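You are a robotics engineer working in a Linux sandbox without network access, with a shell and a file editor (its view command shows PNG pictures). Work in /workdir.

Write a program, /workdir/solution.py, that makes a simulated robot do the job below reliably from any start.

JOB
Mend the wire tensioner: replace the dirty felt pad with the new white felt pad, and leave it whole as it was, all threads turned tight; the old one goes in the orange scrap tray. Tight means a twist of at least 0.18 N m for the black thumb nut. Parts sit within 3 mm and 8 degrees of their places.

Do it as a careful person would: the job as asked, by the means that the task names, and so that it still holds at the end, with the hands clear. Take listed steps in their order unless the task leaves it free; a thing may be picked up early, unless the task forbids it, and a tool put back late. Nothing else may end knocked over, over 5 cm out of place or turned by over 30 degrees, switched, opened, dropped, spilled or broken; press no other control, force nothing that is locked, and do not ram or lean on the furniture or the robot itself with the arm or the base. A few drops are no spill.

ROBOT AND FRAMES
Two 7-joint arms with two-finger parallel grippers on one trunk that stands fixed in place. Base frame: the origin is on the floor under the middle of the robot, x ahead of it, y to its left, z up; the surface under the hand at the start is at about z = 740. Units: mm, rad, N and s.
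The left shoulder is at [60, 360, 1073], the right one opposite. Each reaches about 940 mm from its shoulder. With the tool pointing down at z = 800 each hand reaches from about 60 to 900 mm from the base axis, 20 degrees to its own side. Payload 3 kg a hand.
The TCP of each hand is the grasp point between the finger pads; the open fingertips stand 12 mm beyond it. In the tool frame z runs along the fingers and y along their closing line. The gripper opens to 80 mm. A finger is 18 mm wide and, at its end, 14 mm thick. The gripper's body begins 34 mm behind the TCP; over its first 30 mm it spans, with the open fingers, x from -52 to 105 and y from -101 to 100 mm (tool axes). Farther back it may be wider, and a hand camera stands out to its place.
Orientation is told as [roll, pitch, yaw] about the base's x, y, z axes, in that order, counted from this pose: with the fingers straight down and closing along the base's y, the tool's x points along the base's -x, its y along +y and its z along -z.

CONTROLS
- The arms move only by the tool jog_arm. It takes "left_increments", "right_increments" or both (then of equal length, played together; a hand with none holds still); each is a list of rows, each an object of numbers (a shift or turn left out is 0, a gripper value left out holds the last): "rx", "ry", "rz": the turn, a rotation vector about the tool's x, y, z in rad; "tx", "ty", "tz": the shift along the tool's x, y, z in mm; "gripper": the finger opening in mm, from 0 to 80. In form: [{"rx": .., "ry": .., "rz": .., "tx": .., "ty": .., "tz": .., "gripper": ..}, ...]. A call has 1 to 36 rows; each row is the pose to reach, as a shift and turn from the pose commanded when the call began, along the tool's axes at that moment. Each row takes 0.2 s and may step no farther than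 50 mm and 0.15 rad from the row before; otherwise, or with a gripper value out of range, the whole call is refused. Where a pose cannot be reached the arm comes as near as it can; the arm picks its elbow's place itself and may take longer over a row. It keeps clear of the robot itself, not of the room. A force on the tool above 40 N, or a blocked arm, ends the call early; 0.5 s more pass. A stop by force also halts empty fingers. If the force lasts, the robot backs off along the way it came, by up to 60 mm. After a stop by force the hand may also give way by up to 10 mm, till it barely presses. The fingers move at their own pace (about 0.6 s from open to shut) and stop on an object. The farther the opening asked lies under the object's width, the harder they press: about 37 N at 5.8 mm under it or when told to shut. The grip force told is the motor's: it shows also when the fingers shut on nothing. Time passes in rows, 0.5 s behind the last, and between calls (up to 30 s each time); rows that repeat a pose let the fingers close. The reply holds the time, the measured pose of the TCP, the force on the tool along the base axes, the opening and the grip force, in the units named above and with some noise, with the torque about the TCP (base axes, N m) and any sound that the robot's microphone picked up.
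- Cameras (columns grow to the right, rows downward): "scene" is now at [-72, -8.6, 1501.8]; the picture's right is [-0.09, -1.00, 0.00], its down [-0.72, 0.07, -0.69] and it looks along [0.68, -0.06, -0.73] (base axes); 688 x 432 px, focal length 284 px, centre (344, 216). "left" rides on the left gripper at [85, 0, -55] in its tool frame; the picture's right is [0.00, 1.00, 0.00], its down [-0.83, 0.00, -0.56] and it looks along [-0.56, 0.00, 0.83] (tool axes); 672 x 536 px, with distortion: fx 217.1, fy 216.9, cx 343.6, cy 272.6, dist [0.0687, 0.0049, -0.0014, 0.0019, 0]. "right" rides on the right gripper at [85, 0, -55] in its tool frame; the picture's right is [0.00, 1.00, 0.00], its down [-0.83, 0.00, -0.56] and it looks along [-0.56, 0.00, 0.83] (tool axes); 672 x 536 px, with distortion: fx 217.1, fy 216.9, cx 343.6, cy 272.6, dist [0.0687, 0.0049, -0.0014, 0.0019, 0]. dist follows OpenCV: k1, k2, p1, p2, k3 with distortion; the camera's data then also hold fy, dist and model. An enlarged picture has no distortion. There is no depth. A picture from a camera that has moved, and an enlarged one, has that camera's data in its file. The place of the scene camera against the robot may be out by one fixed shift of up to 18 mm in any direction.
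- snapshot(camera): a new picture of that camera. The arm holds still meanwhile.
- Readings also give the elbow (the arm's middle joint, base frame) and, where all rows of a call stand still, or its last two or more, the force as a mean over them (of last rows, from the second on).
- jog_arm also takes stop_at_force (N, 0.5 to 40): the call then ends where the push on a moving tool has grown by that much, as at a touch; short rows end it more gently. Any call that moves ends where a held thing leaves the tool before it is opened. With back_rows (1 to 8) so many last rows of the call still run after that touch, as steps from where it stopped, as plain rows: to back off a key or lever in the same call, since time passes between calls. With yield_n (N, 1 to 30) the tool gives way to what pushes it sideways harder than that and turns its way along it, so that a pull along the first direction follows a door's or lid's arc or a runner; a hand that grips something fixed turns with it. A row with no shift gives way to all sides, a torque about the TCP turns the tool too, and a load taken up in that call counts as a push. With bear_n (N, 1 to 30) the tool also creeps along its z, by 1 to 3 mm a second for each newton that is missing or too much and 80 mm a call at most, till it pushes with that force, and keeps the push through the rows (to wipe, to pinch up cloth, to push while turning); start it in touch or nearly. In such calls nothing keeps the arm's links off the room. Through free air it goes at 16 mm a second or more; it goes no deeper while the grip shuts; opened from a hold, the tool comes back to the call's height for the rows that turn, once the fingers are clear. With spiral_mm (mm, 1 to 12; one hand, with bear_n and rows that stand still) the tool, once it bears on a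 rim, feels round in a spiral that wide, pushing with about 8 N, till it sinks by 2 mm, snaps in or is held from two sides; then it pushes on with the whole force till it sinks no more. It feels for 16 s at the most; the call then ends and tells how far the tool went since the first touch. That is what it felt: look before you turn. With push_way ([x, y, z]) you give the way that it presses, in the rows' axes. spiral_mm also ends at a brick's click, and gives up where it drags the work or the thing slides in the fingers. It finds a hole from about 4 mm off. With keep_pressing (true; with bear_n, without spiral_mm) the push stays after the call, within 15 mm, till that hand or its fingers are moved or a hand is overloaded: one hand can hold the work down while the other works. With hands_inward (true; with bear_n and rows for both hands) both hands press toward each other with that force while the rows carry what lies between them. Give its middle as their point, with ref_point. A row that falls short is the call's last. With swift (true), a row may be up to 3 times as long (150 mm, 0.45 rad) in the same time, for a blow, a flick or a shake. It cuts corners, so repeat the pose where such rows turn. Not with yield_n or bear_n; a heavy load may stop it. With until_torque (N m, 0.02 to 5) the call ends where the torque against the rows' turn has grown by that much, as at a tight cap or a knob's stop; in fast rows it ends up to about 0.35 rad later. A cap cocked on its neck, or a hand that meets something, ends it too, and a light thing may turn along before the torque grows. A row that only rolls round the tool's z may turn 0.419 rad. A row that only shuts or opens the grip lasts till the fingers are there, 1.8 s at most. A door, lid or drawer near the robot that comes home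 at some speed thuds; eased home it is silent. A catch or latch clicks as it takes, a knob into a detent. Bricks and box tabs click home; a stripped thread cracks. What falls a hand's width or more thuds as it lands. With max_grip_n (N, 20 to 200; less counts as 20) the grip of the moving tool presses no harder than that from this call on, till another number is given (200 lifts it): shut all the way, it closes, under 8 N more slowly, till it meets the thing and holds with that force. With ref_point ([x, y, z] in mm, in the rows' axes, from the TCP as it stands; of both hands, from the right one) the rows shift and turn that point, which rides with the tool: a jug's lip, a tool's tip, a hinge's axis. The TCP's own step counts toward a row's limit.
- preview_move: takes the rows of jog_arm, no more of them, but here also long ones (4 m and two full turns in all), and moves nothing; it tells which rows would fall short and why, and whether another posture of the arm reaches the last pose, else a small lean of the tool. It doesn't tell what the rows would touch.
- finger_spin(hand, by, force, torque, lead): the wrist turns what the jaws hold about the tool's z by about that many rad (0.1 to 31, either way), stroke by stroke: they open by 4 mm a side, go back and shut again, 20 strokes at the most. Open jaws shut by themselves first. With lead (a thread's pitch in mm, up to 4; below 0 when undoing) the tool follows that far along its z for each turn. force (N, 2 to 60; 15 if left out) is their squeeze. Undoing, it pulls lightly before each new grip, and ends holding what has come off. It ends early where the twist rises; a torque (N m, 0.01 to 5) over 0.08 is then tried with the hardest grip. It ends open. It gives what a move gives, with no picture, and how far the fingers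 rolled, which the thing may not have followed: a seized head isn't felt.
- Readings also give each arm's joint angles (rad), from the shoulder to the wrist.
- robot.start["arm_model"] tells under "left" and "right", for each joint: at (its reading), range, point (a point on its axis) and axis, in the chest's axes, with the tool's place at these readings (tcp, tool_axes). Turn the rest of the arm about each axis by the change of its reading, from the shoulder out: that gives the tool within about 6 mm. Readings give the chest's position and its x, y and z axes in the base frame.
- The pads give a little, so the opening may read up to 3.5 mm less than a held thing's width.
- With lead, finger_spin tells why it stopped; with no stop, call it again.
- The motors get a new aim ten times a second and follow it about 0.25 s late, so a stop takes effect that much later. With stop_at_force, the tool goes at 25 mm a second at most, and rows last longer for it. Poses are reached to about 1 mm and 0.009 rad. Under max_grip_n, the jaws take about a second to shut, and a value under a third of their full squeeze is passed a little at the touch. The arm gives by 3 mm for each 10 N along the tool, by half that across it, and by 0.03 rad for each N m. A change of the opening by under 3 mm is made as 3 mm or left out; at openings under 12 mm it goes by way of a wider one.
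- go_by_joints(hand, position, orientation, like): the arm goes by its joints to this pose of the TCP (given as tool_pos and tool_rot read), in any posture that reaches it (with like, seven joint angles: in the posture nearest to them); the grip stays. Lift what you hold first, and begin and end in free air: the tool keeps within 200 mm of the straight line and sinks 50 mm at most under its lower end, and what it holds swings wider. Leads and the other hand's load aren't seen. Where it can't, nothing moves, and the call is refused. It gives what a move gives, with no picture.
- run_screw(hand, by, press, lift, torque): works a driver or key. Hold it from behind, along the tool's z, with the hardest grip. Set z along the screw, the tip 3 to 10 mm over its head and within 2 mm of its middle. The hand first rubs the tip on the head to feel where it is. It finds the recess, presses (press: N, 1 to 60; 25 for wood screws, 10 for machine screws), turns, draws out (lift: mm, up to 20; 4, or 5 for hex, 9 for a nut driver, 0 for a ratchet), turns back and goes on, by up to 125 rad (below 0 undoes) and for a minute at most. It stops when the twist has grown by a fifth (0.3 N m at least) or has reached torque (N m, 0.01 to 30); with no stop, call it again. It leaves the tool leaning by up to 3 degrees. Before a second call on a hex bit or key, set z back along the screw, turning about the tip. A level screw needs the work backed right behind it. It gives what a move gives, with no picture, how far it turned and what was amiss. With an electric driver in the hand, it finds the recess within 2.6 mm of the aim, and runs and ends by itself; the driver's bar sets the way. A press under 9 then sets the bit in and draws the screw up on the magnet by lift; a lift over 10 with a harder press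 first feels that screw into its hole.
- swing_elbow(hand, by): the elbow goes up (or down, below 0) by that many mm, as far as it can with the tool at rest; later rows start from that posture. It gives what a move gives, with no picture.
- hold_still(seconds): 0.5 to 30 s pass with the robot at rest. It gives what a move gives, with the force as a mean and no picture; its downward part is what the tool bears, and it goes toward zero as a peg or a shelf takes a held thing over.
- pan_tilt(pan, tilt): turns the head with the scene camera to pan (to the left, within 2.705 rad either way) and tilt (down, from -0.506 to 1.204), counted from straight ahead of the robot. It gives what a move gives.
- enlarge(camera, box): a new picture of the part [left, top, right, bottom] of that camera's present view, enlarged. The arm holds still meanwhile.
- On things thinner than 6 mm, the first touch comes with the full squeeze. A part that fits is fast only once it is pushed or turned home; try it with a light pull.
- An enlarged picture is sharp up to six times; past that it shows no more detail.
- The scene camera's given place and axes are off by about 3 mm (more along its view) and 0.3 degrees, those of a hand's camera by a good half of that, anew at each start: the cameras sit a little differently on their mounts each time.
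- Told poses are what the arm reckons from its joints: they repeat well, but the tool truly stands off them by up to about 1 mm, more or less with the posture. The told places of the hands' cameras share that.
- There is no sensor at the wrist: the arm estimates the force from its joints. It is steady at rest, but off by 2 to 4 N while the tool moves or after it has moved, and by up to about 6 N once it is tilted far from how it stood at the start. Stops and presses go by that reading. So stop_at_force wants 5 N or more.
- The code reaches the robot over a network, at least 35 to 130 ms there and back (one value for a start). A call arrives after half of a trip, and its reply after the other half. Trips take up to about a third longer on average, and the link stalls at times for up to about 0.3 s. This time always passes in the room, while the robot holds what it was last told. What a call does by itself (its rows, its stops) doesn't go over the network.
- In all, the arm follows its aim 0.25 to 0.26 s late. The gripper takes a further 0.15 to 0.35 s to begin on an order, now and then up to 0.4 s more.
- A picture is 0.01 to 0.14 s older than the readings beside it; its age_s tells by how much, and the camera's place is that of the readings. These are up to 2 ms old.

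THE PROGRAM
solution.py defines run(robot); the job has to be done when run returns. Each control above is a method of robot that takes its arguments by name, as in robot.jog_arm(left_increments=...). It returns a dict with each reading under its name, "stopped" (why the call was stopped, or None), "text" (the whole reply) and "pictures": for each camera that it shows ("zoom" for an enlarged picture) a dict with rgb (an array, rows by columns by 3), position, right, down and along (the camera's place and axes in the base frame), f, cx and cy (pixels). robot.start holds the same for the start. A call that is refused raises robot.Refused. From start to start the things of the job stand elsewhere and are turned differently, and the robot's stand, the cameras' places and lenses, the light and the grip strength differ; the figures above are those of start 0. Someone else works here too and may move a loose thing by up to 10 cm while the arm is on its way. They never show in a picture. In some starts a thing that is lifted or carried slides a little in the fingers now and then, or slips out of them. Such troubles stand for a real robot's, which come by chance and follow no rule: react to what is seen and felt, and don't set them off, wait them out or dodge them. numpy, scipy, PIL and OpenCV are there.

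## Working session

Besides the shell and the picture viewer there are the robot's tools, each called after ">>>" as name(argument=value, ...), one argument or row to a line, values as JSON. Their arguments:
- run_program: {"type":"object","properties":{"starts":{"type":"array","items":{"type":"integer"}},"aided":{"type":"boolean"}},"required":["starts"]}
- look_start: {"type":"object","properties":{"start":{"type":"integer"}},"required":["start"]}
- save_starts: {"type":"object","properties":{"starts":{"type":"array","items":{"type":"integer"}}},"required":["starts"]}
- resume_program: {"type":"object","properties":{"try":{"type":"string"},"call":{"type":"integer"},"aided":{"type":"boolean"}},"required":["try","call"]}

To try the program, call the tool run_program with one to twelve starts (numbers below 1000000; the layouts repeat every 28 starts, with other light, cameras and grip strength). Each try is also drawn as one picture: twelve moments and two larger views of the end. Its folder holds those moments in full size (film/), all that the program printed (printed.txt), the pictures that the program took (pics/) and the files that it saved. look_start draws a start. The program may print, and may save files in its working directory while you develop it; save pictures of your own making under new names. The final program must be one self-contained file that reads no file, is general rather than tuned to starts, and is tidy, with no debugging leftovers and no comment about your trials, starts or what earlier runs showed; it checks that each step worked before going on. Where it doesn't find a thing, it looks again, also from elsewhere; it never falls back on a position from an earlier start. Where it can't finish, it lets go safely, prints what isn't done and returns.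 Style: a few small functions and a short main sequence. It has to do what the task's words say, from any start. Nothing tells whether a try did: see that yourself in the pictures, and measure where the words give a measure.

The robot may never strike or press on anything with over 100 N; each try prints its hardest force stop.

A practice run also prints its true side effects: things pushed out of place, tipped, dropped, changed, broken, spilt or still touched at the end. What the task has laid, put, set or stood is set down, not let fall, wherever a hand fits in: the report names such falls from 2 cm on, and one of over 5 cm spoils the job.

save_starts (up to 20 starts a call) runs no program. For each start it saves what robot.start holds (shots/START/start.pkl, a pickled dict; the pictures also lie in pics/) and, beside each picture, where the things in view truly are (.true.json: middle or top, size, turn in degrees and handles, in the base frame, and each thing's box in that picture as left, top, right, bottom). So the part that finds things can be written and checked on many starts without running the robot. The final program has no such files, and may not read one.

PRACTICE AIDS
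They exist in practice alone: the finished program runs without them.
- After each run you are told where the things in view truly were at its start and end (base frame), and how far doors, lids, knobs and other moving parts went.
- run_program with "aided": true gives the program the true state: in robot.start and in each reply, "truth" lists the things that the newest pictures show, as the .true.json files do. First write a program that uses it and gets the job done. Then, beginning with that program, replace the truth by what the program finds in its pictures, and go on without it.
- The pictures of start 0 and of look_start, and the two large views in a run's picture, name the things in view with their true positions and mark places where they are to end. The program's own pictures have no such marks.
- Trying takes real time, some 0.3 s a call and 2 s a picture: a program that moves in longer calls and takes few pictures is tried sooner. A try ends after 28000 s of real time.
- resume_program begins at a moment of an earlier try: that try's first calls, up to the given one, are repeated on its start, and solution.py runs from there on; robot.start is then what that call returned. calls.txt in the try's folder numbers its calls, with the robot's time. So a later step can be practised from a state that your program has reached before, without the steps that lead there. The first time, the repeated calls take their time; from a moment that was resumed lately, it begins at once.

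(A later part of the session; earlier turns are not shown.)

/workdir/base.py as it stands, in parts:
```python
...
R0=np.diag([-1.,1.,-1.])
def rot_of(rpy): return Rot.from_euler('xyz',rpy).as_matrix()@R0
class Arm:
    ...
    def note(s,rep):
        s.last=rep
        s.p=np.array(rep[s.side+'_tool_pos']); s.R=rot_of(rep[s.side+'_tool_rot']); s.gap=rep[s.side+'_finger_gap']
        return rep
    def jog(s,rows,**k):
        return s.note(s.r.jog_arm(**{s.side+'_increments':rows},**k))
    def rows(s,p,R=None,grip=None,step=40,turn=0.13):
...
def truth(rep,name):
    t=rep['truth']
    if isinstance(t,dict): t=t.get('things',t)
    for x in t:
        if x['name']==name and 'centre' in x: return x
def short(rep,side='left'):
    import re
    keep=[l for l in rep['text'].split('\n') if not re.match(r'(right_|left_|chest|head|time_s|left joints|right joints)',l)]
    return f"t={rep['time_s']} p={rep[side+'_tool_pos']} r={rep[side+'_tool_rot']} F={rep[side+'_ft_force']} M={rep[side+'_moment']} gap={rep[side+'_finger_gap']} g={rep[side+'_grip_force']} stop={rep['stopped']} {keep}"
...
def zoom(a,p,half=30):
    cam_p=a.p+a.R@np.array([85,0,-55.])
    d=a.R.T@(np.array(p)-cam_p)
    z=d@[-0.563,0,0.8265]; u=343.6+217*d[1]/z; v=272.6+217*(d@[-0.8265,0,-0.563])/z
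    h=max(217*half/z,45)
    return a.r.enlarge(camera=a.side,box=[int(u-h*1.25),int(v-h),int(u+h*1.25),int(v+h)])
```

```bash
cd /workdir; tail -8 runs/006_start0/calls.txt; cat > exp6.py <<'E'
def run(robot):
    a=Arm(robot,'left')
    print(short(robot.start))
    rep=a.jog([{'tz':3}]); print(short(rep))
    rep=a.jog([{'gripper':0}],max_grip_n=200); print(short(rep))
    def st():
        rep=a.note(robot.hold_still(seconds=1))
        r=robot.snapshot(camera='left')
        n=truth(r,'black thumb nut'); p=truth(r,'tensioner plate')
        print('yaw %.1f'%np.degrees(rep['left_tool_rot'][2]),'M',rep['left_moment'],'F',rep['left_ft_force'],'nut',n['yaw'],n['centre'],'plate',p['yaw'],p['centre'],[l for l in rep['text'].split('\n') if 'sound' in l or 'hear' in l])
    st()
    for i in range(16):
        rep=a.jog([{'rz':0.02*k} for k in range(1,5)]); 
        if rep['stopped']: print(rep['stopped'])
        st()
E
cat base.py exp6.py > solution.py
```

```text
119 318.3 s enlarge
120 384.8 s finger_spin
121 384.8 s enlarge
122 448.7 s finger_spin
123 448.7 s enlarge
124 497.8 s finger_spin
125 497.9 s enlarge
126 499.0 s jog_arm
```

>>> resume_program(
  try="006_start0",
  call=125,
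  aided=true,
)

```text
start 0: the program ran to its end; ended at 549 s after 52 calls; force stops 0; side effects: wt nut is still touched; picture: runs/008_start0/film.png
truly, at the start (base frame, mm): tensioner plate middle [633.0, 72.0, 777.0], turned -41.0 degrees; pink wear disc middle [603.0, 98.0, 770.0], turned -41.0 degrees; white felt pad middle [641.0, 258.0, 750.0], turned -100.0 degrees; brass pressure disc middle [603.0, 98.0, 787.0], turned -41.0 degrees; red spring bush middle [603.0, 98.0, 799.0], turned -41.0 degrees; large wire pulley middle [665.0, 66.0, 774.0], turned -41.0 degrees; small wire pulley middle [676.0, 11.0, 774.0], turned -41.0 degrees; black thumb nut middle [603.0, 98.0, 813.0], turned -41.0 degrees; blue axle cap middle [665.0, 66.0, 788.0], turned -41.0 degrees; blue axle cap middle [676.0, 11.0, 788.0], turned -41.0 degrees; dirty felt pad middle [603.0, 98.0, 778.0], turned -41.0 degrees; orange scrap tray top [646.0, -287.0, 744.0], turned -71.0 degrees; spares board middle [641.0, 258.0, 743.0], turned -100.0 degrees; orange scrap tray middle [646.0, -287.0, 751.0], turned -71.0 degrees; tensioner leaflet middle [910.0, -26.0, 873.0], turned -91.0 degrees; blue work t-shirt middle [919.0, -391.0, 786.0], its own corners (two of the hem, then the upper outer ends) [[1017.0, -434.0, 742.0], [985.0, -416.0, 741.0], [1016.0, -351.0, 770.0], [1015.0, -366.0, 744.0]], the middle of its top edge [860.0, -369.0, 818.0], 12% lying open
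truly, at the end (base frame, mm): tensioner plate middle [633.0, 72.0, 777.0], turned -41.0 degrees; pink wear disc middle [602.0, 98.0, 770.0], turned -41.0 degrees; white felt pad middle [602.0, 98.0, 778.0], turned -95.0 degrees; brass pressure disc middle [602.0, 98.0, 787.0], turned -41.0 degrees; red spring bush middle [602.0, 98.0, 799.0], turned -39.0 degrees; large wire pulley middle [664.0, 66.0, 774.0], turned -41.0 degrees; small wire pulley middle [676.0, 11.0, 774.0], turned -41.0 degrees; black thumb nut middle [602.0, 98.0, 813.0], turned 36.0 degrees; blue axle cap middle [664.0, 66.0, 788.0], turned -41.0 degrees; blue axle cap middle [676.0, 11.0, 788.0], turned -41.0 degrees; dirty felt pad middle [646.0, -290.0, 748.0], turned -40.0 degrees; orange scrap tray top [647.0, -290.0, 744.0], turned -71.0 degrees; spares board middle [641.0, 258.0, 743.0], turned -100.0 degrees; orange scrap tray middle [647.0, -290.0, 751.0], turned -71.0 degrees; tensioner leaflet middle [910.0, -26.0, 873.0], turned -91.0 degrees; blue work t-shirt middle [919.0, -391.0, 786.0], its own corners (two of the hem, then the upper outer ends) [[1017.0, -434.0, 742.0], [985.0, -416.0, 741.0], [1016.0, -351.0, 770.0], [1015.0, -366.0, 744.0]], the middle of its top edge [860.0, -369.0, 818.0], 12% lying open
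t=497.9 p=[602.3, 98.1, 823.1] r=[0.012, 0.009, -2.057] F=[-0.5, -2.0, 0.4] M=[0.24, -0.09, 0.17] gap=39.2 g=0.1 stop=None ['4.19 times; it has an f, cx and cy of its own']
t=498.6 p=[602.1, 98.1, 820.3] r=[0.011, 0.009, -2.057] F=[0.1, -2.2, 0.3] M=[0.31, -0.27, 0.06] gap=39.2 g=0.1 stop=None []
t=499.8 p=[602.1, 98.1, 820.3] r=[0.011, 0.009, -2.057] F=[-2.7, -0.4, 2.9] M=[0.2, -0.33, 0.05] gap=24.9 g=37.2 stop=None []
yaw -117.9 M [0.13, -0.43, 0.05] F [-1.3, -1.4, 1.0] nut 54.0 [602.0, 98.0, 813.0] plate -41.0 [633.0, 72.0, 777.0] []
yaw -121.9 M [0.18, 0.21, 0.22] F [-0.3, 0.7, 1.2] nut 50.0 [602.0, 98.0, 813.0] plate -41.0 [633.0, 72.0, 777.0] []
yaw -126.7 M [-0.06, -0.37, 0.19] F [-1.1, -1.6, -1.1] nut 46.0 [602.0, 98.0, 813.0] plate -41.0 [633.0, 72.0, 777.0] []
yaw -131.4 M [0.36, 0.06, 0.37] F [-1.3, 0.0, 1.7] nut 42.0 [602.0, 98.0, 813.0] plate -41.0 [633.0, 72.0, 777.0] []
yaw -135.8 M [0.56, -0.08, 0.32] F [1.2, -3.2, 0.0] nut 41.0 [602.0, 98.0, 813.0] plate -41.0 [633.0, 72.0, 777.0] []
yaw -140.6 M [0.27, 0.2, 0.35] F [0.0, 0.4, 2.0] nut 40.0 [602.0, 98.0, 813.0] plate -41.0 [633.0, 72.0, 777.0] []
yaw -145.2 M [0.2, 0.34, 0.19] F [1.9, -2.1, -0.5] nut 40.0 [602.0, 98.0, 813.0] plate -41.0 [633.0, 72.0, 777.0] []
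yaw -149.8 M [0.49, 0.13, 0.16] F [3.1, -3.0, -1.5] nut 40.0 [602.0, 98.0, 813.0] plate -41.0 [633.0, 72.0, 777.0] []
yaw -154.3 M [0.36, -0.17, 0.08] F [0.1, -3.8, -0.8] nut 40.0 [602.0, 98.0, 813.0] plate -41.0 [633.0, 72.0, 777.0] []
yaw -158.8 M [0.32, 0.01, -0.03] F [1.8, -2.2, -0.7] nut 39.0 [602.0, 98.0, 813.0] plate -41.0 [633.0, 72.0, 777.0] []
yaw -163.3 M [0.48, 0.17, 0.02] F [-0.5, -0.6, -0.1] nut 39.0 [602.0, 98.0, 813.0] plate -41.0 [633.0, 72.0, 777.0] []
yaw -168.0 M [0.47, 0.02, -0.09] F [1.9, -2.4, 0.0] nut 39.0 [602.0, 98.0, 813.0] plate -41.0 [633.0, 72.0, 777.0] []
yaw -172.8 M [-0.35, 0.16, 0.11] F [0.0, 0.9, 1.9] nut 38.0 [602.0, 98.0, 813.0] plate -41.0 [633.0, 72.0, 777.0] []
yaw -177.2 M [0.48, 0.24, 0.23] F [1.0, -1.9, 1.0] nut 38.0 [602.0, 98.0, 813.0] plate -41.0 [633.0, 72.0, 777.0] []
yaw 178.3 M [-0.12, 0.06, 0.18] F [3.8, -2.1, 0.1] nut 37.0 [602.0, 98.0, 813.0] plate -41.0 [633.0, 72.0, 777.0] []
yaw 173.9 M [0.37, 0.07, -0.12] F [0.7, -4.9, -0.3] nut 37.0 [602.0, 98.0, 813.0] plate -41.0 [633.0, 72.0, 777.0] []
yaw 169.1 M [-0.08, 0.04, -0.01] F [3.9, -6.3, -1.3] nut 36.0 [602.0, 98.0, 813.0] plate -41.0 [633.0, 72.0, 777.0] []
```

```bash
cd /workdir; cat > exp7.py <<'E'
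def run(robot):
    a=Arm(robot,'left')
    rep=a.jog([{'tz':3}])
    for tq in [0.1,0.15,0.2,0.25,0.3,0.35,0.4,0.5,0.7,1.0]:
        rep=a.note(robot.finger_spin(hand='left',by=8 if tq==0.1 else 2,force=25,lead=1.0,torque=tq))
        r=robot.snapshot(camera='left')
        n=truth(r,'black thumb nut'); p=truth(r,'tensioner plate')
        s=short(rep); print(tq,'nut',n['yaw'],n['centre'],'plate',p['yaw'],p['centre'],s[:40],s[s.index("['"):])
E
cat base.py exp7.py > solution.py
```

```text
(no output)
```

>>> resume_program(
  try="006_start0",
  call=123,
  aided=true,
)

```text
start 0: the program ran to its end; ended at 677 s after 21 calls; force stops 0; side effects: none; picture: runs/009_start0/film.png
truly, at the start (base frame, mm): tensioner plate middle [633.0, 72.0, 777.0], turned -41.0 degrees; pink wear disc middle [603.0, 98.0, 770.0], turned -41.0 degrees; white felt pad middle [641.0, 258.0, 750.0], turned -100.0 degrees; brass pressure disc middle [603.0, 98.0, 787.0], turned -41.0 degrees; red spring bush middle [603.0, 98.0, 799.0], turned -41.0 degrees; large wire pulley middle [665.0, 66.0, 774.0], turned -41.0 degrees; small wire pulley middle [676.0, 11.0, 774.0], turned -41.0 degrees; black thumb nut middle [603.0, 98.0, 813.0], turned -41.0 degrees; blue axle cap middle [665.0, 66.0, 788.0], turned -41.0 degrees; blue axle cap middle [676.0, 11.0, 788.0], turned -41.0 degrees; dirty felt pad middle [603.0, 98.0, 778.0], turned -41.0 degrees; orange scrap tray top [646.0, -287.0, 744.0], turned -71.0 degrees; spares board middle [641.0, 258.0, 743.0], turned -100.0 degrees; orange scrap tray middle [646.0, -287.0, 751.0], turned -71.0 degrees; tensioner leaflet middle [910.0, -26.0, 873.0], turned -91.0 degrees; blue work t-shirt middle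 [919.0, -391.0, 786.0], its own corners (two of the hem, then the upper outer ends) [[1017.0, -434.0, 742.0], [985.0, -416.0, 741.0], [1016.0, -351.0, 770.0], [1015.0, -366.0, 744.0]], the middle of its top edge [860.0, -369.0, 818.0], 12% lying open
truly, at the end (base frame, mm): tensioner plate middle [632.0, 72.0, 777.0], turned -41.0 degrees; pink wear disc middle [602.0, 98.0, 770.0], turned -41.0 degrees; white felt pad middle [602.0, 98.0, 778.0], turned -95.0 degrees; brass pressure disc middle [602.0, 98.0, 787.0], turned -41.0 degrees; red spring bush middle [602.0, 98.0, 799.0], turned -38.0 degrees; large wire pulley middle [664.0, 66.0, 774.0], turned -41.0 degrees; small wire pulley middle [676.0, 11.0, 774.0], turned -41.0 degrees; black thumb nut middle [602.0, 98.0, 813.0], turned 47.0 degrees; blue axle cap middle [664.0, 66.0, 788.0], turned -41.0 degrees; blue axle cap middle [676.0, 11.0, 788.0], turned -41.0 degrees; dirty felt pad middle [646.0, -290.0, 748.0], turned -40.0 degrees; orange scrap tray top [647.0, -290.0, 744.0], turned -71.0 degrees; spares board middle [641.0, 258.0, 743.0], turned -100.0 degrees; orange scrap tray middle [647.0, -290.0, 751.0], turned -71.0 degrees; tensioner leaflet middle [910.0, -26.0, 873.0], turned -91.0 degrees; blue work t-shirt middle [919.0, -391.0, 786.0], its own corners (two of the hem, then the upper outer ends) [[1017.0, -434.0, 742.0], [985.0, -416.0, 741.0], [1016.0, -351.0, 770.0], [1015.0, -366.0, 744.0]], the middle of its top edge [860.0, -369.0, 818.0], 12% lying open
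0.1 nut 81.0 [602.0, 98.0, 813.0] plate -41.0 [632.0, 72.0, 777.0] t=486.5 p=[602.2, 97.7, 820.5] r=[0.01,  ['fingers rolled: 5.445', 'strokes: 4', 'stopped: the twist at the wrist rose to the torque asked for']
0.15 nut 62.0 [602.0, 98.0, 813.0] plate -41.0 [632.0, 72.0, 777.0] t=501.4 p=[602.2, 97.5, 820.5] r=[0.005, ['fingers rolled: 0.401', 'strokes: 2', 'stopped: the twist at the wrist rose to the torque asked for']
0.2 nut 61.0 [602.0, 98.0, 813.0] plate -41.0 [632.0, 72.0, 777.0] t=514.7 p=[602.2, 97.4, 820.5] r=[0.004, ['fingers rolled: 0.017', 'strokes: 2', 'stopped: the twist at the wrist rose to the torque asked for']
0.25 nut 53.0 [602.0, 98.0, 813.0] plate -41.0 [632.0, 72.0, 777.0] t=527.6 p=[602.2, 97.2, 820.4] r=[0.0, 0 ['fingers rolled: 0.017', 'strokes: 2', 'stopped: the twist at the wrist rose to the torque asked for']
0.3 nut 51.0 [602.0, 98.0, 813.0] plate -41.0 [632.0, 72.0, 777.0] t=555.4 p=[602.5, 97.0, 820.8] r=[-0.005 ['fingers rolled: 2.007', 'strokes: 3']
0.35 nut 50.0 [602.0, 98.0, 813.0] plate -41.0 [633.0, 72.0, 777.0] t=580.3 p=[602.7, 96.8, 821.4] r=[0.003, ['fingers rolled: 2.007', 'strokes: 2']
0.4 nut 49.0 [602.0, 98.0, 813.0] plate -41.0 [632.0, 72.0, 777.0] t=605.8 p=[601.7, 97.8, 820.8] r=[0.002, ['fingers rolled: 2.007', 'strokes: 2']
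0.5 nut 48.0 [602.0, 98.0, 813.0] plate -41.0 [632.0, 72.0, 777.0] t=630.1 p=[601.9, 97.8, 821.5] r=[0.011, ['fingers rolled: 2.007', 'strokes: 3']
0.7 nut 47.0 [602.0, 98.0, 813.0] plate -41.0 [632.0, 72.0, 777.0] t=654.3 p=[601.9, 97.8, 821.7] r=[0.019, ['fingers rolled: 2.007', 'strokes: 3']
1.0 nut 47.0 [602.0, 98.0, 813.0] plate -41.0 [632.0, 72.0, 777.0] t=677.4 p=[602.7, 97.8, 822.5] r=[0.025, ['fingers rolled: 2.007', 'strokes: 3']
```

```bash
cd /workdir; cat > exp8.py <<'E'
def run(robot):
    a=Arm(robot,'left'); R=rot_of([0,0,0])
    p0=a.p.copy()
    def t(rows,label,cum=[np.zeros(3)],**k):
        a.jog(rows,**k); r=rows[-1]
        cum[0]=cum[0]+R0@np.array([r.get('tx',0),r.get('ty',0),r.get('tz',0)])
        print(label,np.round(a.p-p0-cum[0],1),np.round(np.degrees(a.last['left_tool_rot']),1))
    t([{'tz':40},{'tz':80},{'tz':120}],'big')
    for i in range(3): t([{}],'zero')
    for i in range(8): t([{'tz':1}],'1mm')
    for i in range(4): t([{'tz':0.2}],'.2mm')
    for i in range(4): t([{'tx':0.3}],'x.3mm')
    for i in range(5): t([{'tz':k} for k in range(1,6)],'5mm')
    for i in range(3): t([{'tz':k} for k in range(1,6)],'5mm stop',stop_at_force=6)
    for i in range(2): t([{}]*5,'zero5')
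E
cat base.py exp8.py > solution.py
python3 - <<'E'
import pickle,numpy as np
from PIL import Image
ims=[]
for s in range(28):
    st=pickle.load(open(f'/workdir/shots/{s}/start.pkl','rb'))
    print(s,[np.round(st['pictures'][c]['position']-st[c+'_tool_pos'],1).tolist() for c in ('left','right')])
    ims.append(st['pictures']['left' if s%2 else 'right']['rgb'][60:480:2,::2])
Image.fromarray(np.vstack([np.hstack(ims[i*4:i*4+4]) for i in range(7)])).save('/workdir/pics/m.png')
E
```

```text
0 [[-85.8, 0.6, 55.0], [-84.3, -1.1, 56.8]]
1 [[-84.6, 0.6, 55.0], [-85.6, -0.2, 56.0]]
2 [[-85.4, 0.6, 54.9], [-84.3, -0.6, 56.0]]
3 [[-84.4, -0.6, 55.0], [-85.5, 0.8, 55.6]]
4 [[-86.0, 0.6, 55.3], [-84.5, -0.5, 56.1]]
5 [[-85.6, -0.7, 55.1], [-84.1, 0.9, 56.8]]
6 [[-84.7, 0.8, 54.8], [-86.2, -0.9, 56.5]]
7 [[-85.3, 0.5, 55.2], [-84.4, -0.8, 56.2]]
8 [[-85.6, -0.8, 55.3], [-84.2, 1.1, 56.7]]
9 [[-84.9, -0.7, 55.1], [-84.9, 1.0, 56.5]]
10 [[-85.6, -0.1, 55.0], [-84.1, 0.4, 56.1]]
11 [[-85.1, -0.7, 55.1], [-85.2, 1.1, 55.9]]
12 [[-84.3, 0.7, 55.2], [-86.4, -0.7, 56.7]]
13 [[-85.7, -0.9, 54.8], [-84.5, 1.1, 56.0]]
14 [[-85.4, 0.7, 54.8], [-85.0, -0.6, 56.1]]
15 [[-86.0, 0.1, 55.0], [-84.0, 0.1, 56.4]]
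16 [[-84.2, -0.3, 55.0], [-86.3, 0.9, 56.2]]
17 [[-84.7, 0.9, 54.9], [-85.9, -0.9, 56.4]]
18 [[-86.1, 0.2, 54.5], [-84.3, -0.3, 55.8]]
19 [[-85.8, -0.2, 54.8], [-84.2, 0.2, 56.0]]
20 [[-84.6, 0.1, 54.8], [-85.7, -0.4, 56.0]]
21 [[-85.5, 0.8, 55.1], [-84.5, -1.1, 56.2]]
22 [[-85.8, 0.7, 54.9], [-84.2, -1.0, 56.5]]
23 [[-84.1, 0.4, 54.9], [-86.3, -0.2, 56.1]]
24 [[-85.0, 0.7, 55.0], [-85.7, -0.9, 55.9]]
25 [[-84.5, -0.7, 54.9], [-85.2, 0.7, 56.3]]
26 [[-84.0, 0.0, 54.7], [-86.3, 0.1, 56.2]]
27 [[-84.4, -0.9, 55.1], [-85.8, 1.0, 56.2]]
```

>>> run_program(
  starts=[0],
  aided=true,
)

```text
start 0: the program ran to its end; ended at 31 s after 30 calls; force stops 0; side effects: none; picture: runs/010_start0/film.png
truly, at the start (base frame, mm): tensioner plate middle [633.0, 72.0, 777.0], turned -41.0 degrees; pink wear disc middle [603.0, 98.0, 770.0], turned -41.0 degrees; white felt pad middle [641.0, 258.0, 750.0], turned -100.0 degrees; brass pressure disc middle [603.0, 98.0, 787.0], turned -41.0 degrees; red spring bush middle [603.0, 98.0, 799.0], turned -41.0 degrees; large wire pulley middle [665.0, 66.0, 774.0], turned -41.0 degrees; small wire pulley middle [676.0, 11.0, 774.0], turned -41.0 degrees; black thumb nut middle [603.0, 98.0, 813.0], turned -41.0 degrees; blue axle cap middle [665.0, 66.0, 788.0], turned -41.0 degrees; blue axle cap middle [676.0, 11.0, 788.0], turned -41.0 degrees; dirty felt pad middle [603.0, 98.0, 778.0], turned -41.0 degrees; orange scrap tray top [646.0, -287.0, 744.0], turned -71.0 degrees; spares board middle [641.0, 258.0, 743.0], turned -100.0 degrees; orange scrap tray middle [646.0, -287.0, 751.0], turned -71.0 degrees; tensioner leaflet middle [910.0, -26.0, 873.0], turned -91.0 degrees; blue work t-shirt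 middle [919.0, -391.0, 786.0], its own corners (two of the hem, then the upper outer ends) [[1017.0, -434.0, 742.0], [985.0, -416.0, 741.0], [1016.0, -351.0, 770.0], [1015.0, -366.0, 744.0]], the middle of its top edge [860.0, -369.0, 818.0], 12% lying open
truly, at the end (base frame, mm): tensioner plate middle [633.0, 72.0, 777.0], turned -41.0 degrees; pink wear disc middle [603.0, 98.0, 770.0], turned -41.0 degrees; white felt pad middle [641.0, 258.0, 750.0], turned -100.0 degrees; brass pressure disc middle [603.0, 98.0, 787.0], turned -41.0 degrees; red spring bush middle [603.0, 98.0, 799.0], turned -41.0 degrees; large wire pulley middle [665.0, 66.0, 774.0], turned -41.0 degrees; small wire pulley middle [676.0, 11.0, 774.0], turned -41.0 degrees; black thumb nut middle [603.0, 98.0, 813.0], turned -41.0 degrees; blue axle cap middle [665.0, 66.0, 788.0], turned -41.0 degrees; blue axle cap middle [676.0, 11.0, 788.0], turned -41.0 degrees; dirty felt pad middle [603.0, 98.0, 778.0], turned -41.0 degrees; orange scrap tray top [646.0, -287.0, 744.0], turned -71.0 degrees; spares board middle [641.0, 258.0, 743.0], turned -100.0 degrees; orange scrap tray middle [646.0, -287.0, 751.0], turned -71.0 degrees; tensioner leaflet middle [910.0, -26.0, 873.0], turned -91.0 degrees; blue work t-shirt middle [919.0, -391.0, 786.0], its own corners (two of the hem, then the upper outer ends) [[1017.0, -434.0, 742.0], [985.0, -416.0, 741.0], [1016.0, -351.0, 770.0], [1015.0, -366.0, 744.0]], the middle of its top edge [860.0, -369.0, 818.0], 12% lying open
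big [ 0.1 -0.2  0.6] [0. 0. 0.]
zero [ 0.  -0.1  0.2] [0. 0. 0.]
zero [ 0.  -0.1  0.2] [0. 0. 0.]
zero [ 0.  -0.1  0.2] [0. 0. 0.]
1mm [-0.2 -0.2  0.1] [0. 0. 0.]
1mm [-0.2 -0.1  0.2] [0. 0. 0.]
1mm [ 0.2 -0.3  0.1] [0. 0. 0.]
1mm [-0.4 -0.1  0. ] [0. 0. 0.]
1mm [-0.4 -0.1 -0.2] [0. 0. 0.]
1mm [-0.4  0.  -0.2] [0. 0. 0.]
1mm [-0.3 -0.2 -0.2] [0. 0. 0.]
1mm [-0.4 -0.1 -0.5] [0. 0. 0.]
.2mm [-0.4 -0.1 -0.3] [0. 0. 0.]
.2mm [-0.4 -0.1 -0.1] [0. 0. 0.]
.2mm [-0.4  0.   0.1] [0. 0. 0.]
.2mm [-0.4 -0.1  0.3] [0. 0. 0.]
x.3mm [-0.1  0.   0.3] [0. 0. 0.]
x.3mm [0.2 0.  0.3] [0. 0. 0.]
x.3mm [-0.4 -0.2 -0.5] [0. 0. 0.]
x.3mm [ 0.3 -0.3 -0.1] [0. 0. 0.]
5mm [ 0.3 -0.2  0. ] [0. 0. 0.]
5mm [ 0.1 -0.2  0.2] [0. 0. 0.]
5mm [ 0.4 -0.2  0.3] [0. 0. 0.]
5mm [ 0.1 -0.2 -0.3] [0. 0. 0.]
5mm [ 0.3 -0.4  0.4] [0. 0. 0.]
5mm stop [ 0.2 -0.3  0.4] [0. 0. 0.]
5mm stop [ 0.1 -0.3  0.5] [0. 0. 0.]
5mm stop [ 0.2 -0.4  0.4] [0. 0. 0.]
zero5 [ 0.2 -0.4  0.5] [0. 0. 0.]
zero5 [ 0.1 -0.4  0.5] [0. 0. 0.]
```

View /workdir/pics/m.png

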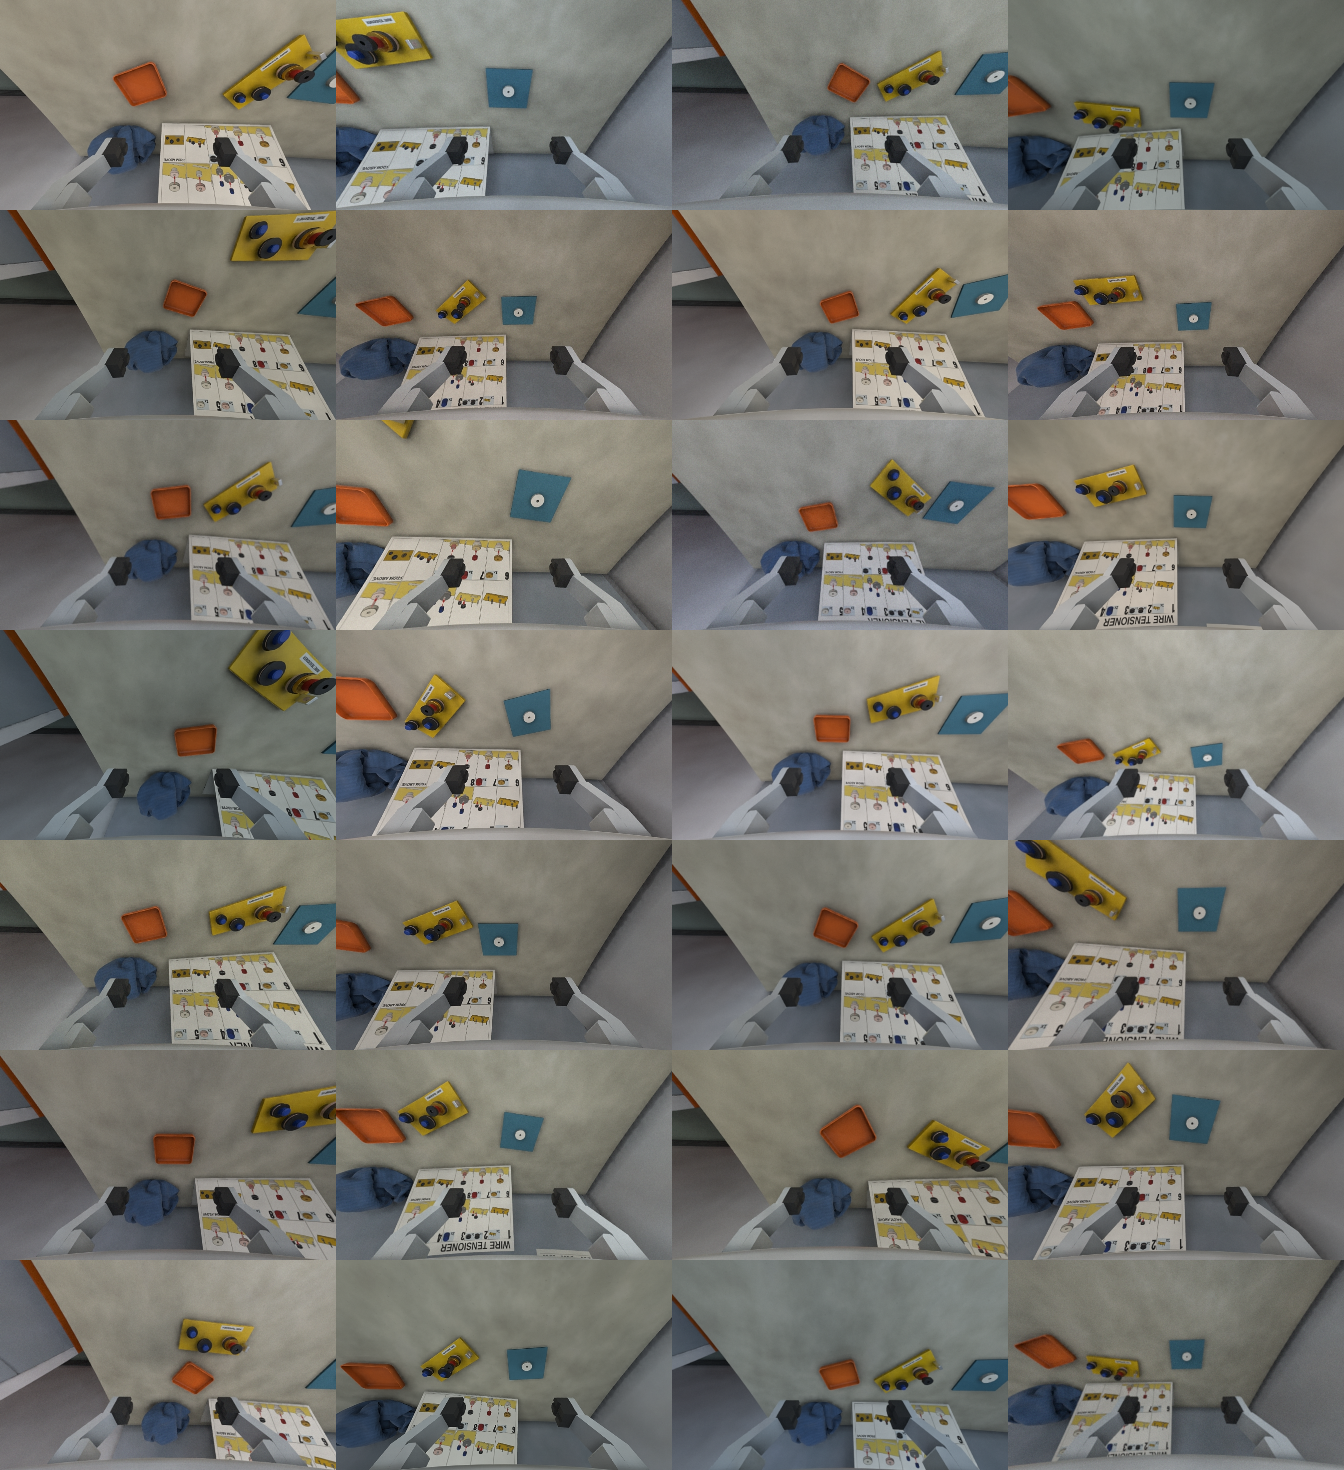

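```bash
cd /workdir; cat > exp9.py <<'E'
def run(robot):
    data=[]
    def keep(tag,a,r):
        p=r['pictures'].get('zoom') or r['pictures'][a.side]
        data.append(dict(tag=tag,side=a.side,pic=p,pos=a.p.copy(),rot=a.R.copy(),gap=a.gap,truth=r['truth']))
    def mv(a,p,R,grip=None):
        rows=a.rows(p,R,grip); a.jog(rows+[rows[-1]]*2)
    arms=[Arm(robot,'left'),Arm(robot,'right')]
    for a,y in zip(arms,(370,-450)):
        keep('fingers',a,robot.enlarge(camera=a.side,box=[200,300,488,420]))
        mv(a,[480,y,1000],rot_of([0,0,0]))
    for a,y in zip(arms,(370,-450)):
        mv(a,[500,np.sign(y)*60,980],rot_of([0,0,0]))
        r=robot.snapshot(camera=a.side); keep('survey',a,r)
        keep('fingers',a,robot.enlarge(camera=a.side,box=[200,300,488,420]))
        nut=np.array(truth(r,'black thumb nut')['centre'])
        for yaw,z in [(0,850),(0,822),(-1.5*np.sign(y),850),(-1.5*np.sign(y),822),(0.8*np.sign(y),850)]:
            mv(a,[a.p[0],a.p[1],max(a.p[2],850)],a.R)
            mv(a,[nut[0],nut[1],850],rot_of([0,0,yaw]))
            mv(a,[nut[0],nut[1],z],rot_of([0,0,yaw]))
            keep('stack',a,zoom(a,nut-[0,0,18],38))
        keep('fingers',a,robot.enlarge(camera=a.side,box=[200,300,488,420]))
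        keep('wide',a,robot.snapshot(camera=a.side))
        mv(a,[nut[0],nut[1],950],rot_of([0,0,0]))
        mv(a,[480,y,1000],rot_of([0,0,0]))
    pickle.dump(data,open('data.pkl','wb'))
E
cat base.py exp9.py > solution.py
```

```text
(no output)
```

>>> run_program(
  starts=[0,3,8,12],
  aided=true,
)

```text
start 0: the program ran to its end; ended at 69 s after 58 calls; force stops 0; side effects: none; picture: runs/011_start0/film.png
truly, at the start (base frame, mm): tensioner plate middle [633.0, 72.0, 777.0], turned -41.0 degrees; pink wear disc middle [603.0, 98.0, 770.0], turned -41.0 degrees; white felt pad middle [641.0, 258.0, 750.0], turned -100.0 degrees; brass pressure disc middle [603.0, 98.0, 787.0], turned -41.0 degrees; red spring bush middle [603.0, 98.0, 799.0], turned -41.0 degrees; large wire pulley middle [665.0, 66.0, 774.0], turned -41.0 degrees; small wire pulley middle [676.0, 11.0, 774.0], turned -41.0 degrees; black thumb nut middle [603.0, 98.0, 813.0], turned -41.0 degrees; blue axle cap middle [665.0, 66.0, 788.0], turned -41.0 degrees; blue axle cap middle [676.0, 11.0, 788.0], turned -41.0 degrees; dirty felt pad middle [603.0, 98.0, 778.0], turned -41.0 degrees; orange scrap tray top [646.0, -287.0, 744.0], turned -71.0 degrees; spares board middle [641.0, 258.0, 743.0], turned -100.0 degrees; orange scrap tray middle [646.0, -287.0, 751.0], turned -71.0 degrees; tensioner leaflet middle [910.0, -26.0, 873.0], turned -91.0 degrees; blue work t-shirt middle [919.0, -391.0, 786.0], its own corners (two of the hem, then the upper outer ends) [[1017.0, -434.0, 742.0], [985.0, -416.0, 741.0], [1016.0, -351.0, 770.0], [1015.0, -366.0, 744.0]], the middle of its top edge [860.0, -369.0, 818.0], 12% lying open
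truly, at the end (base frame, mm): tensioner plate middle [633.0, 72.0, 777.0], turned -41.0 degrees; pink wear disc middle [603.0, 98.0, 770.0], turned -41.0 degrees; white felt pad middle [641.0, 258.0, 750.0], turned -100.0 degrees; brass pressure disc middle [603.0, 98.0, 787.0], turned -41.0 degrees; red spring bush middle [603.0, 98.0, 799.0], turned -41.0 degrees; large wire pulley middle [665.0, 66.0, 774.0], turned -41.0 degrees; small wire pulley middle [676.0, 11.0, 774.0], turned -41.0 degrees; black thumb nut middle [603.0, 98.0, 813.0], turned -41.0 degrees; blue axle cap middle [665.0, 66.0, 788.0], turned -41.0 degrees; blue axle cap middle [676.0, 11.0, 788.0], turned -41.0 degrees; dirty felt pad middle [603.0, 98.0, 778.0], turned -41.0 degrees; orange scrap tray top [646.0, -287.0, 744.0], turned -71.0 degrees; spares board middle [641.0, 258.0, 743.0], turned -100.0 degrees; orange scrap tray middle [646.0, -287.0, 751.0], turned -71.0 degrees

start 3: the program ran to its end; ended at 77 s after 58 calls; force stops 0; side effects: none; picture: runs/011_start3/film.png
truly, at the start (base frame, mm): tensioner plate middle [722.0, 14.0, 777.0], turned -97.0 degrees; pink wear disc middle [727.0, 54.0, 770.0], turned -97.0 degrees; white felt pad middle [667.0, 297.0, 750.0], turned -91.0 degrees; brass pressure disc middle [727.0, 54.0, 787.0], turned -97.0 degrees; red spring bush middle [727.0, 54.0, 799.0], turned -97.0 degrees; large wire pulley middle [734.0, -15.0, 774.0], turned -97.0 degrees; small wire pulley middle [695.0, -56.0, 774.0], turned -97.0 degrees; black thumb nut middle [727.0, 54.0, 813.0], turned -97.0 degrees; blue axle cap middle [734.0, -15.0, 788.0], turned -97.0 degrees; blue axle cap middle [695.0, -56.0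, 788.0], turned -97.0 degrees; dirty felt pad middle [727.0, 54.0, 778.0], turned -97.0 degrees; orange scrap tray top [649.0, -232.0, 744.0], turned -78.0 degrees; spares board middle [667.0, 297.0, 743.0], turned -91.0 degrees; orange scrap tray middle [649.0, -232.0, 751.0], turned -78.0 degrees; tensioner leaflet middle [910.0, 64.0, 873.0], turned -85.0 degrees
truly, at the end (base frame, mm): tensioner plate middle [722.0, 14.0, 777.0], turned -97.0 degrees; pink wear disc middle [727.0, 54.0, 770.0], turned -97.0 degrees; white felt pad middle [667.0, 297.0, 750.0], turned -91.0 degrees; brass pressure disc middle [727.0, 54.0, 787.0], turned -97.0 degrees; red spring bush middle [727.0, 54.0, 799.0], turned -97.0 degrees; large wire pulley middle [734.0, -15.0, 774.0], turned -97.0 degrees; small wire pulley middle [695.0, -56.0, 774.0], turned -97.0 degrees; black thumb nut middle [727.0, 54.0, 813.0], turned -97.0 degrees; blue axle cap middle [734.0, -15.0, 788.0], turned -97.0 degrees; blue axle cap middle [695.0, -56.0, 788.0], turned -97.0 degrees; dirty felt pad middle [727.0, 54.0, 778.0], turned -97.0 degrees; orange scrap tray top [649.0, -232.0, 744.0], turned -78.0 degrees; spares board middle [667.0, 297.0, 743.0], turned -91.0 degrees; orange scrap tray middle [649.0, -232.0, 751.0], turned -78.0 degrees

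start 8: the program ran to its end; ended at 76 s after 58 calls; force stops 0; side effects: none; picture: runs/011_start8/film.png
truly, at the start (base frame, mm): tensioner plate middle [576.0, -122.0, 777.0], turned -52.0 degrees; pink wear disc middle [552.0, -91.0, 770.0], turned -52.0 degrees; white felt pad middle [625.0, 178.0, 750.0], turned -83.0 degrees; brass pressure disc middle [552.0, -91.0, 787.0], turned -52.0 degrees; red spring bush middle [552.0, -91.0, 799.0], turned -52.0 degrees; large wire pulley middle [606.0, -135.0, 774.0], turned -52.0 degrees; small wire pulley middle [607.0, -191.0, 774.0], turned -52.0 degrees; black thumb nut middle [552.0, -91.0, 813.0], turned -52.0 degrees; blue axle cap middle [606.0, -135.0, 788.0], turned -52.0 degrees; blue axle cap middle [607.0, -191.0, 788.0], turned -52.0 degrees; dirty felt pad middle [552.0, -91.0, 778.0], turned -52.0 degrees; orange scrap tray top [595.0, -341.0, 744.0], turned -84.0 degrees; orange scrap tray middle [595.0, -341.0, 751.0], turned -84.0 degrees; spares board middle [625.0, 178.0, 743.0], turned -83.0 degrees; tensioner leaflet middle [857.0, -68.0, 873.0], turned -96.0 degrees; blue work t-shirt middle [868.0, -441.0, 786.0], its own corners (two of the hem, then the upper outer ends) [[967.0, -484.0, 742.0], [935.0, -466.0, 741.0], [965.0, -402.0, 770.0], [965.0, -416.0, 744.0]], the middle of its top edge [810.0, -419.0, 818.0], 12% lying open
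truly, at the end (base frame, mm): tensioner plate middle [576.0, -122.0, 777.0], turned -52.0 degrees; pink wear disc middle [552.0, -91.0, 770.0], turned -52.0 degrees; white felt pad middle [625.0, 178.0, 750.0], turned -83.0 degrees; brass pressure disc middle [552.0, -91.0, 787.0], turned -52.0 degrees; red spring bush middle [552.0, -91.0, 799.0], turned -52.0 degrees; large wire pulley middle [606.0, -135.0, 774.0], turned -52.0 degrees; small wire pulley middle [607.0, -191.0, 774.0], turned -52.0 degrees; black thumb nut middle [552.0, -91.0, 813.0], turned -52.0 degrees; blue axle cap middle [606.0, -135.0, 788.0], turned -52.0 degrees; blue axle cap middle [607.0, -191.0, 788.0], turned -52.0 degrees; dirty felt pad middle [552.0, -91.0, 778.0], turned -52.0 degrees; orange scrap tray top [595.0, -341.0, 744.0], turned -84.0 degrees; orange scrap tray middle [595.0, -341.0, 751.0], turned -84.0 degrees; spares board middle [625.0, 178.0, 743.0], turned -83.0 degrees; blue work t-shirt middle [868.0, -441.0, 786.0], its own corners (two of the hem, then the upper outer ends) [[967.0, -484.0, 742.0], [935.0, -466.0, 741.0], [965.0, -402.0, 770.0], [965.0, -416.0, 744.0]], the middle of its top edge [810.0, -419.0, 818.0], 12% lying open

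start 12: the program ran to its end; ended at 74 s after 58 calls; force stops 0; side effects: none; picture: runs/011_start12/film.png
truly, at the start (base frame, mm): tensioner plate middle [409.0, -165.0, 777.0], turned -121.0 degrees; pink wear disc middle [430.0, -131.0, 770.0], turned -121.0 degrees; white felt pad middle [590.0, 173.0, 750.0], turned -92.0 degrees; brass pressure disc middle [430.0, -131.0, 787.0], turned -121.0 degrees; red spring bush middle [430.0, -131.0, 799.0], turned -121.0 degrees; large wire pulley middle [409.0, -198.0, 774.0], turned -121.0 degrees; small wire pulley middle [356.0, -219.0, 774.0], turned -121.0 degrees; black thumb nut middle [430.0, -131.0, 813.0], turned -121.0 degrees; blue axle cap middle [409.0, -198.0, 788.0], turned -121.0 degrees; blue axle cap middle [356.0, -219.0, 788.0], turned -121.0 degrees; dirty felt pad middle [430.0, -131.0, 778.0], turned -121.0 degrees; orange scrap tray top [601.0, -324.0, 744.0], turned -81.0 degrees; orange scrap tray middle [601.0, -324.0, 751.0], turned -81.0 degrees; spares board middle [590.0, 173.0, 743.0], turned -92.0 degrees; tensioner leaflet middle [863.0, -31.0, 873.0], turned -94.0 degrees
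truly, at the end (base frame, mm): tensioner plate middle [409.0, -165.0, 777.0], turned -121.0 degrees; pink wear disc middle [430.0, -131.0, 770.0], turned -121.0 degrees; white felt pad middle [590.0, 173.0, 750.0], turned -92.0 degrees; brass pressure disc middle [430.0, -131.0, 787.0], turned -121.0 degrees; red spring bush middle [430.0, -131.0, 799.0], turned -121.0 degrees; large wire pulley middle [409.0, -198.0, 774.0], turned -121.0 degrees; small wire pulley middle [356.0, -219.0, 774.0], turned -121.0 degrees; black thumb nut middle [430.0, -131.0, 813.0], turned -121.0 degrees; blue axle cap middle [409.0, -198.0, 788.0], turned -121.0 degrees; blue axle cap middle [356.0, -219.0, 788.0], turned -121.0 degrees; dirty felt pad middle [430.0, -131.0, 778.0], turned -121.0 degrees; orange scrap tray top [601.0, -324.0, 744.0], turned -81.0 degrees; orange scrap tray middle [601.0, -324.0, 751.0], turned -81.0 degrees; spares board middle [590.0, 173.0, 743.0], turned -92.0 degrees; blue work t-shirt middle [869.0, -441.0, 786.0], its own corners (two of the hem, then the upper outer ends) [[967.0, -484.0, 742.0], [935.0, -466.0, 741.0], [966.0, -401.0, 770.0], [965.0, -416.0, 744.0]], the middle of its top edge [810.0, -419.0, 818.0], 12% lying open
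```

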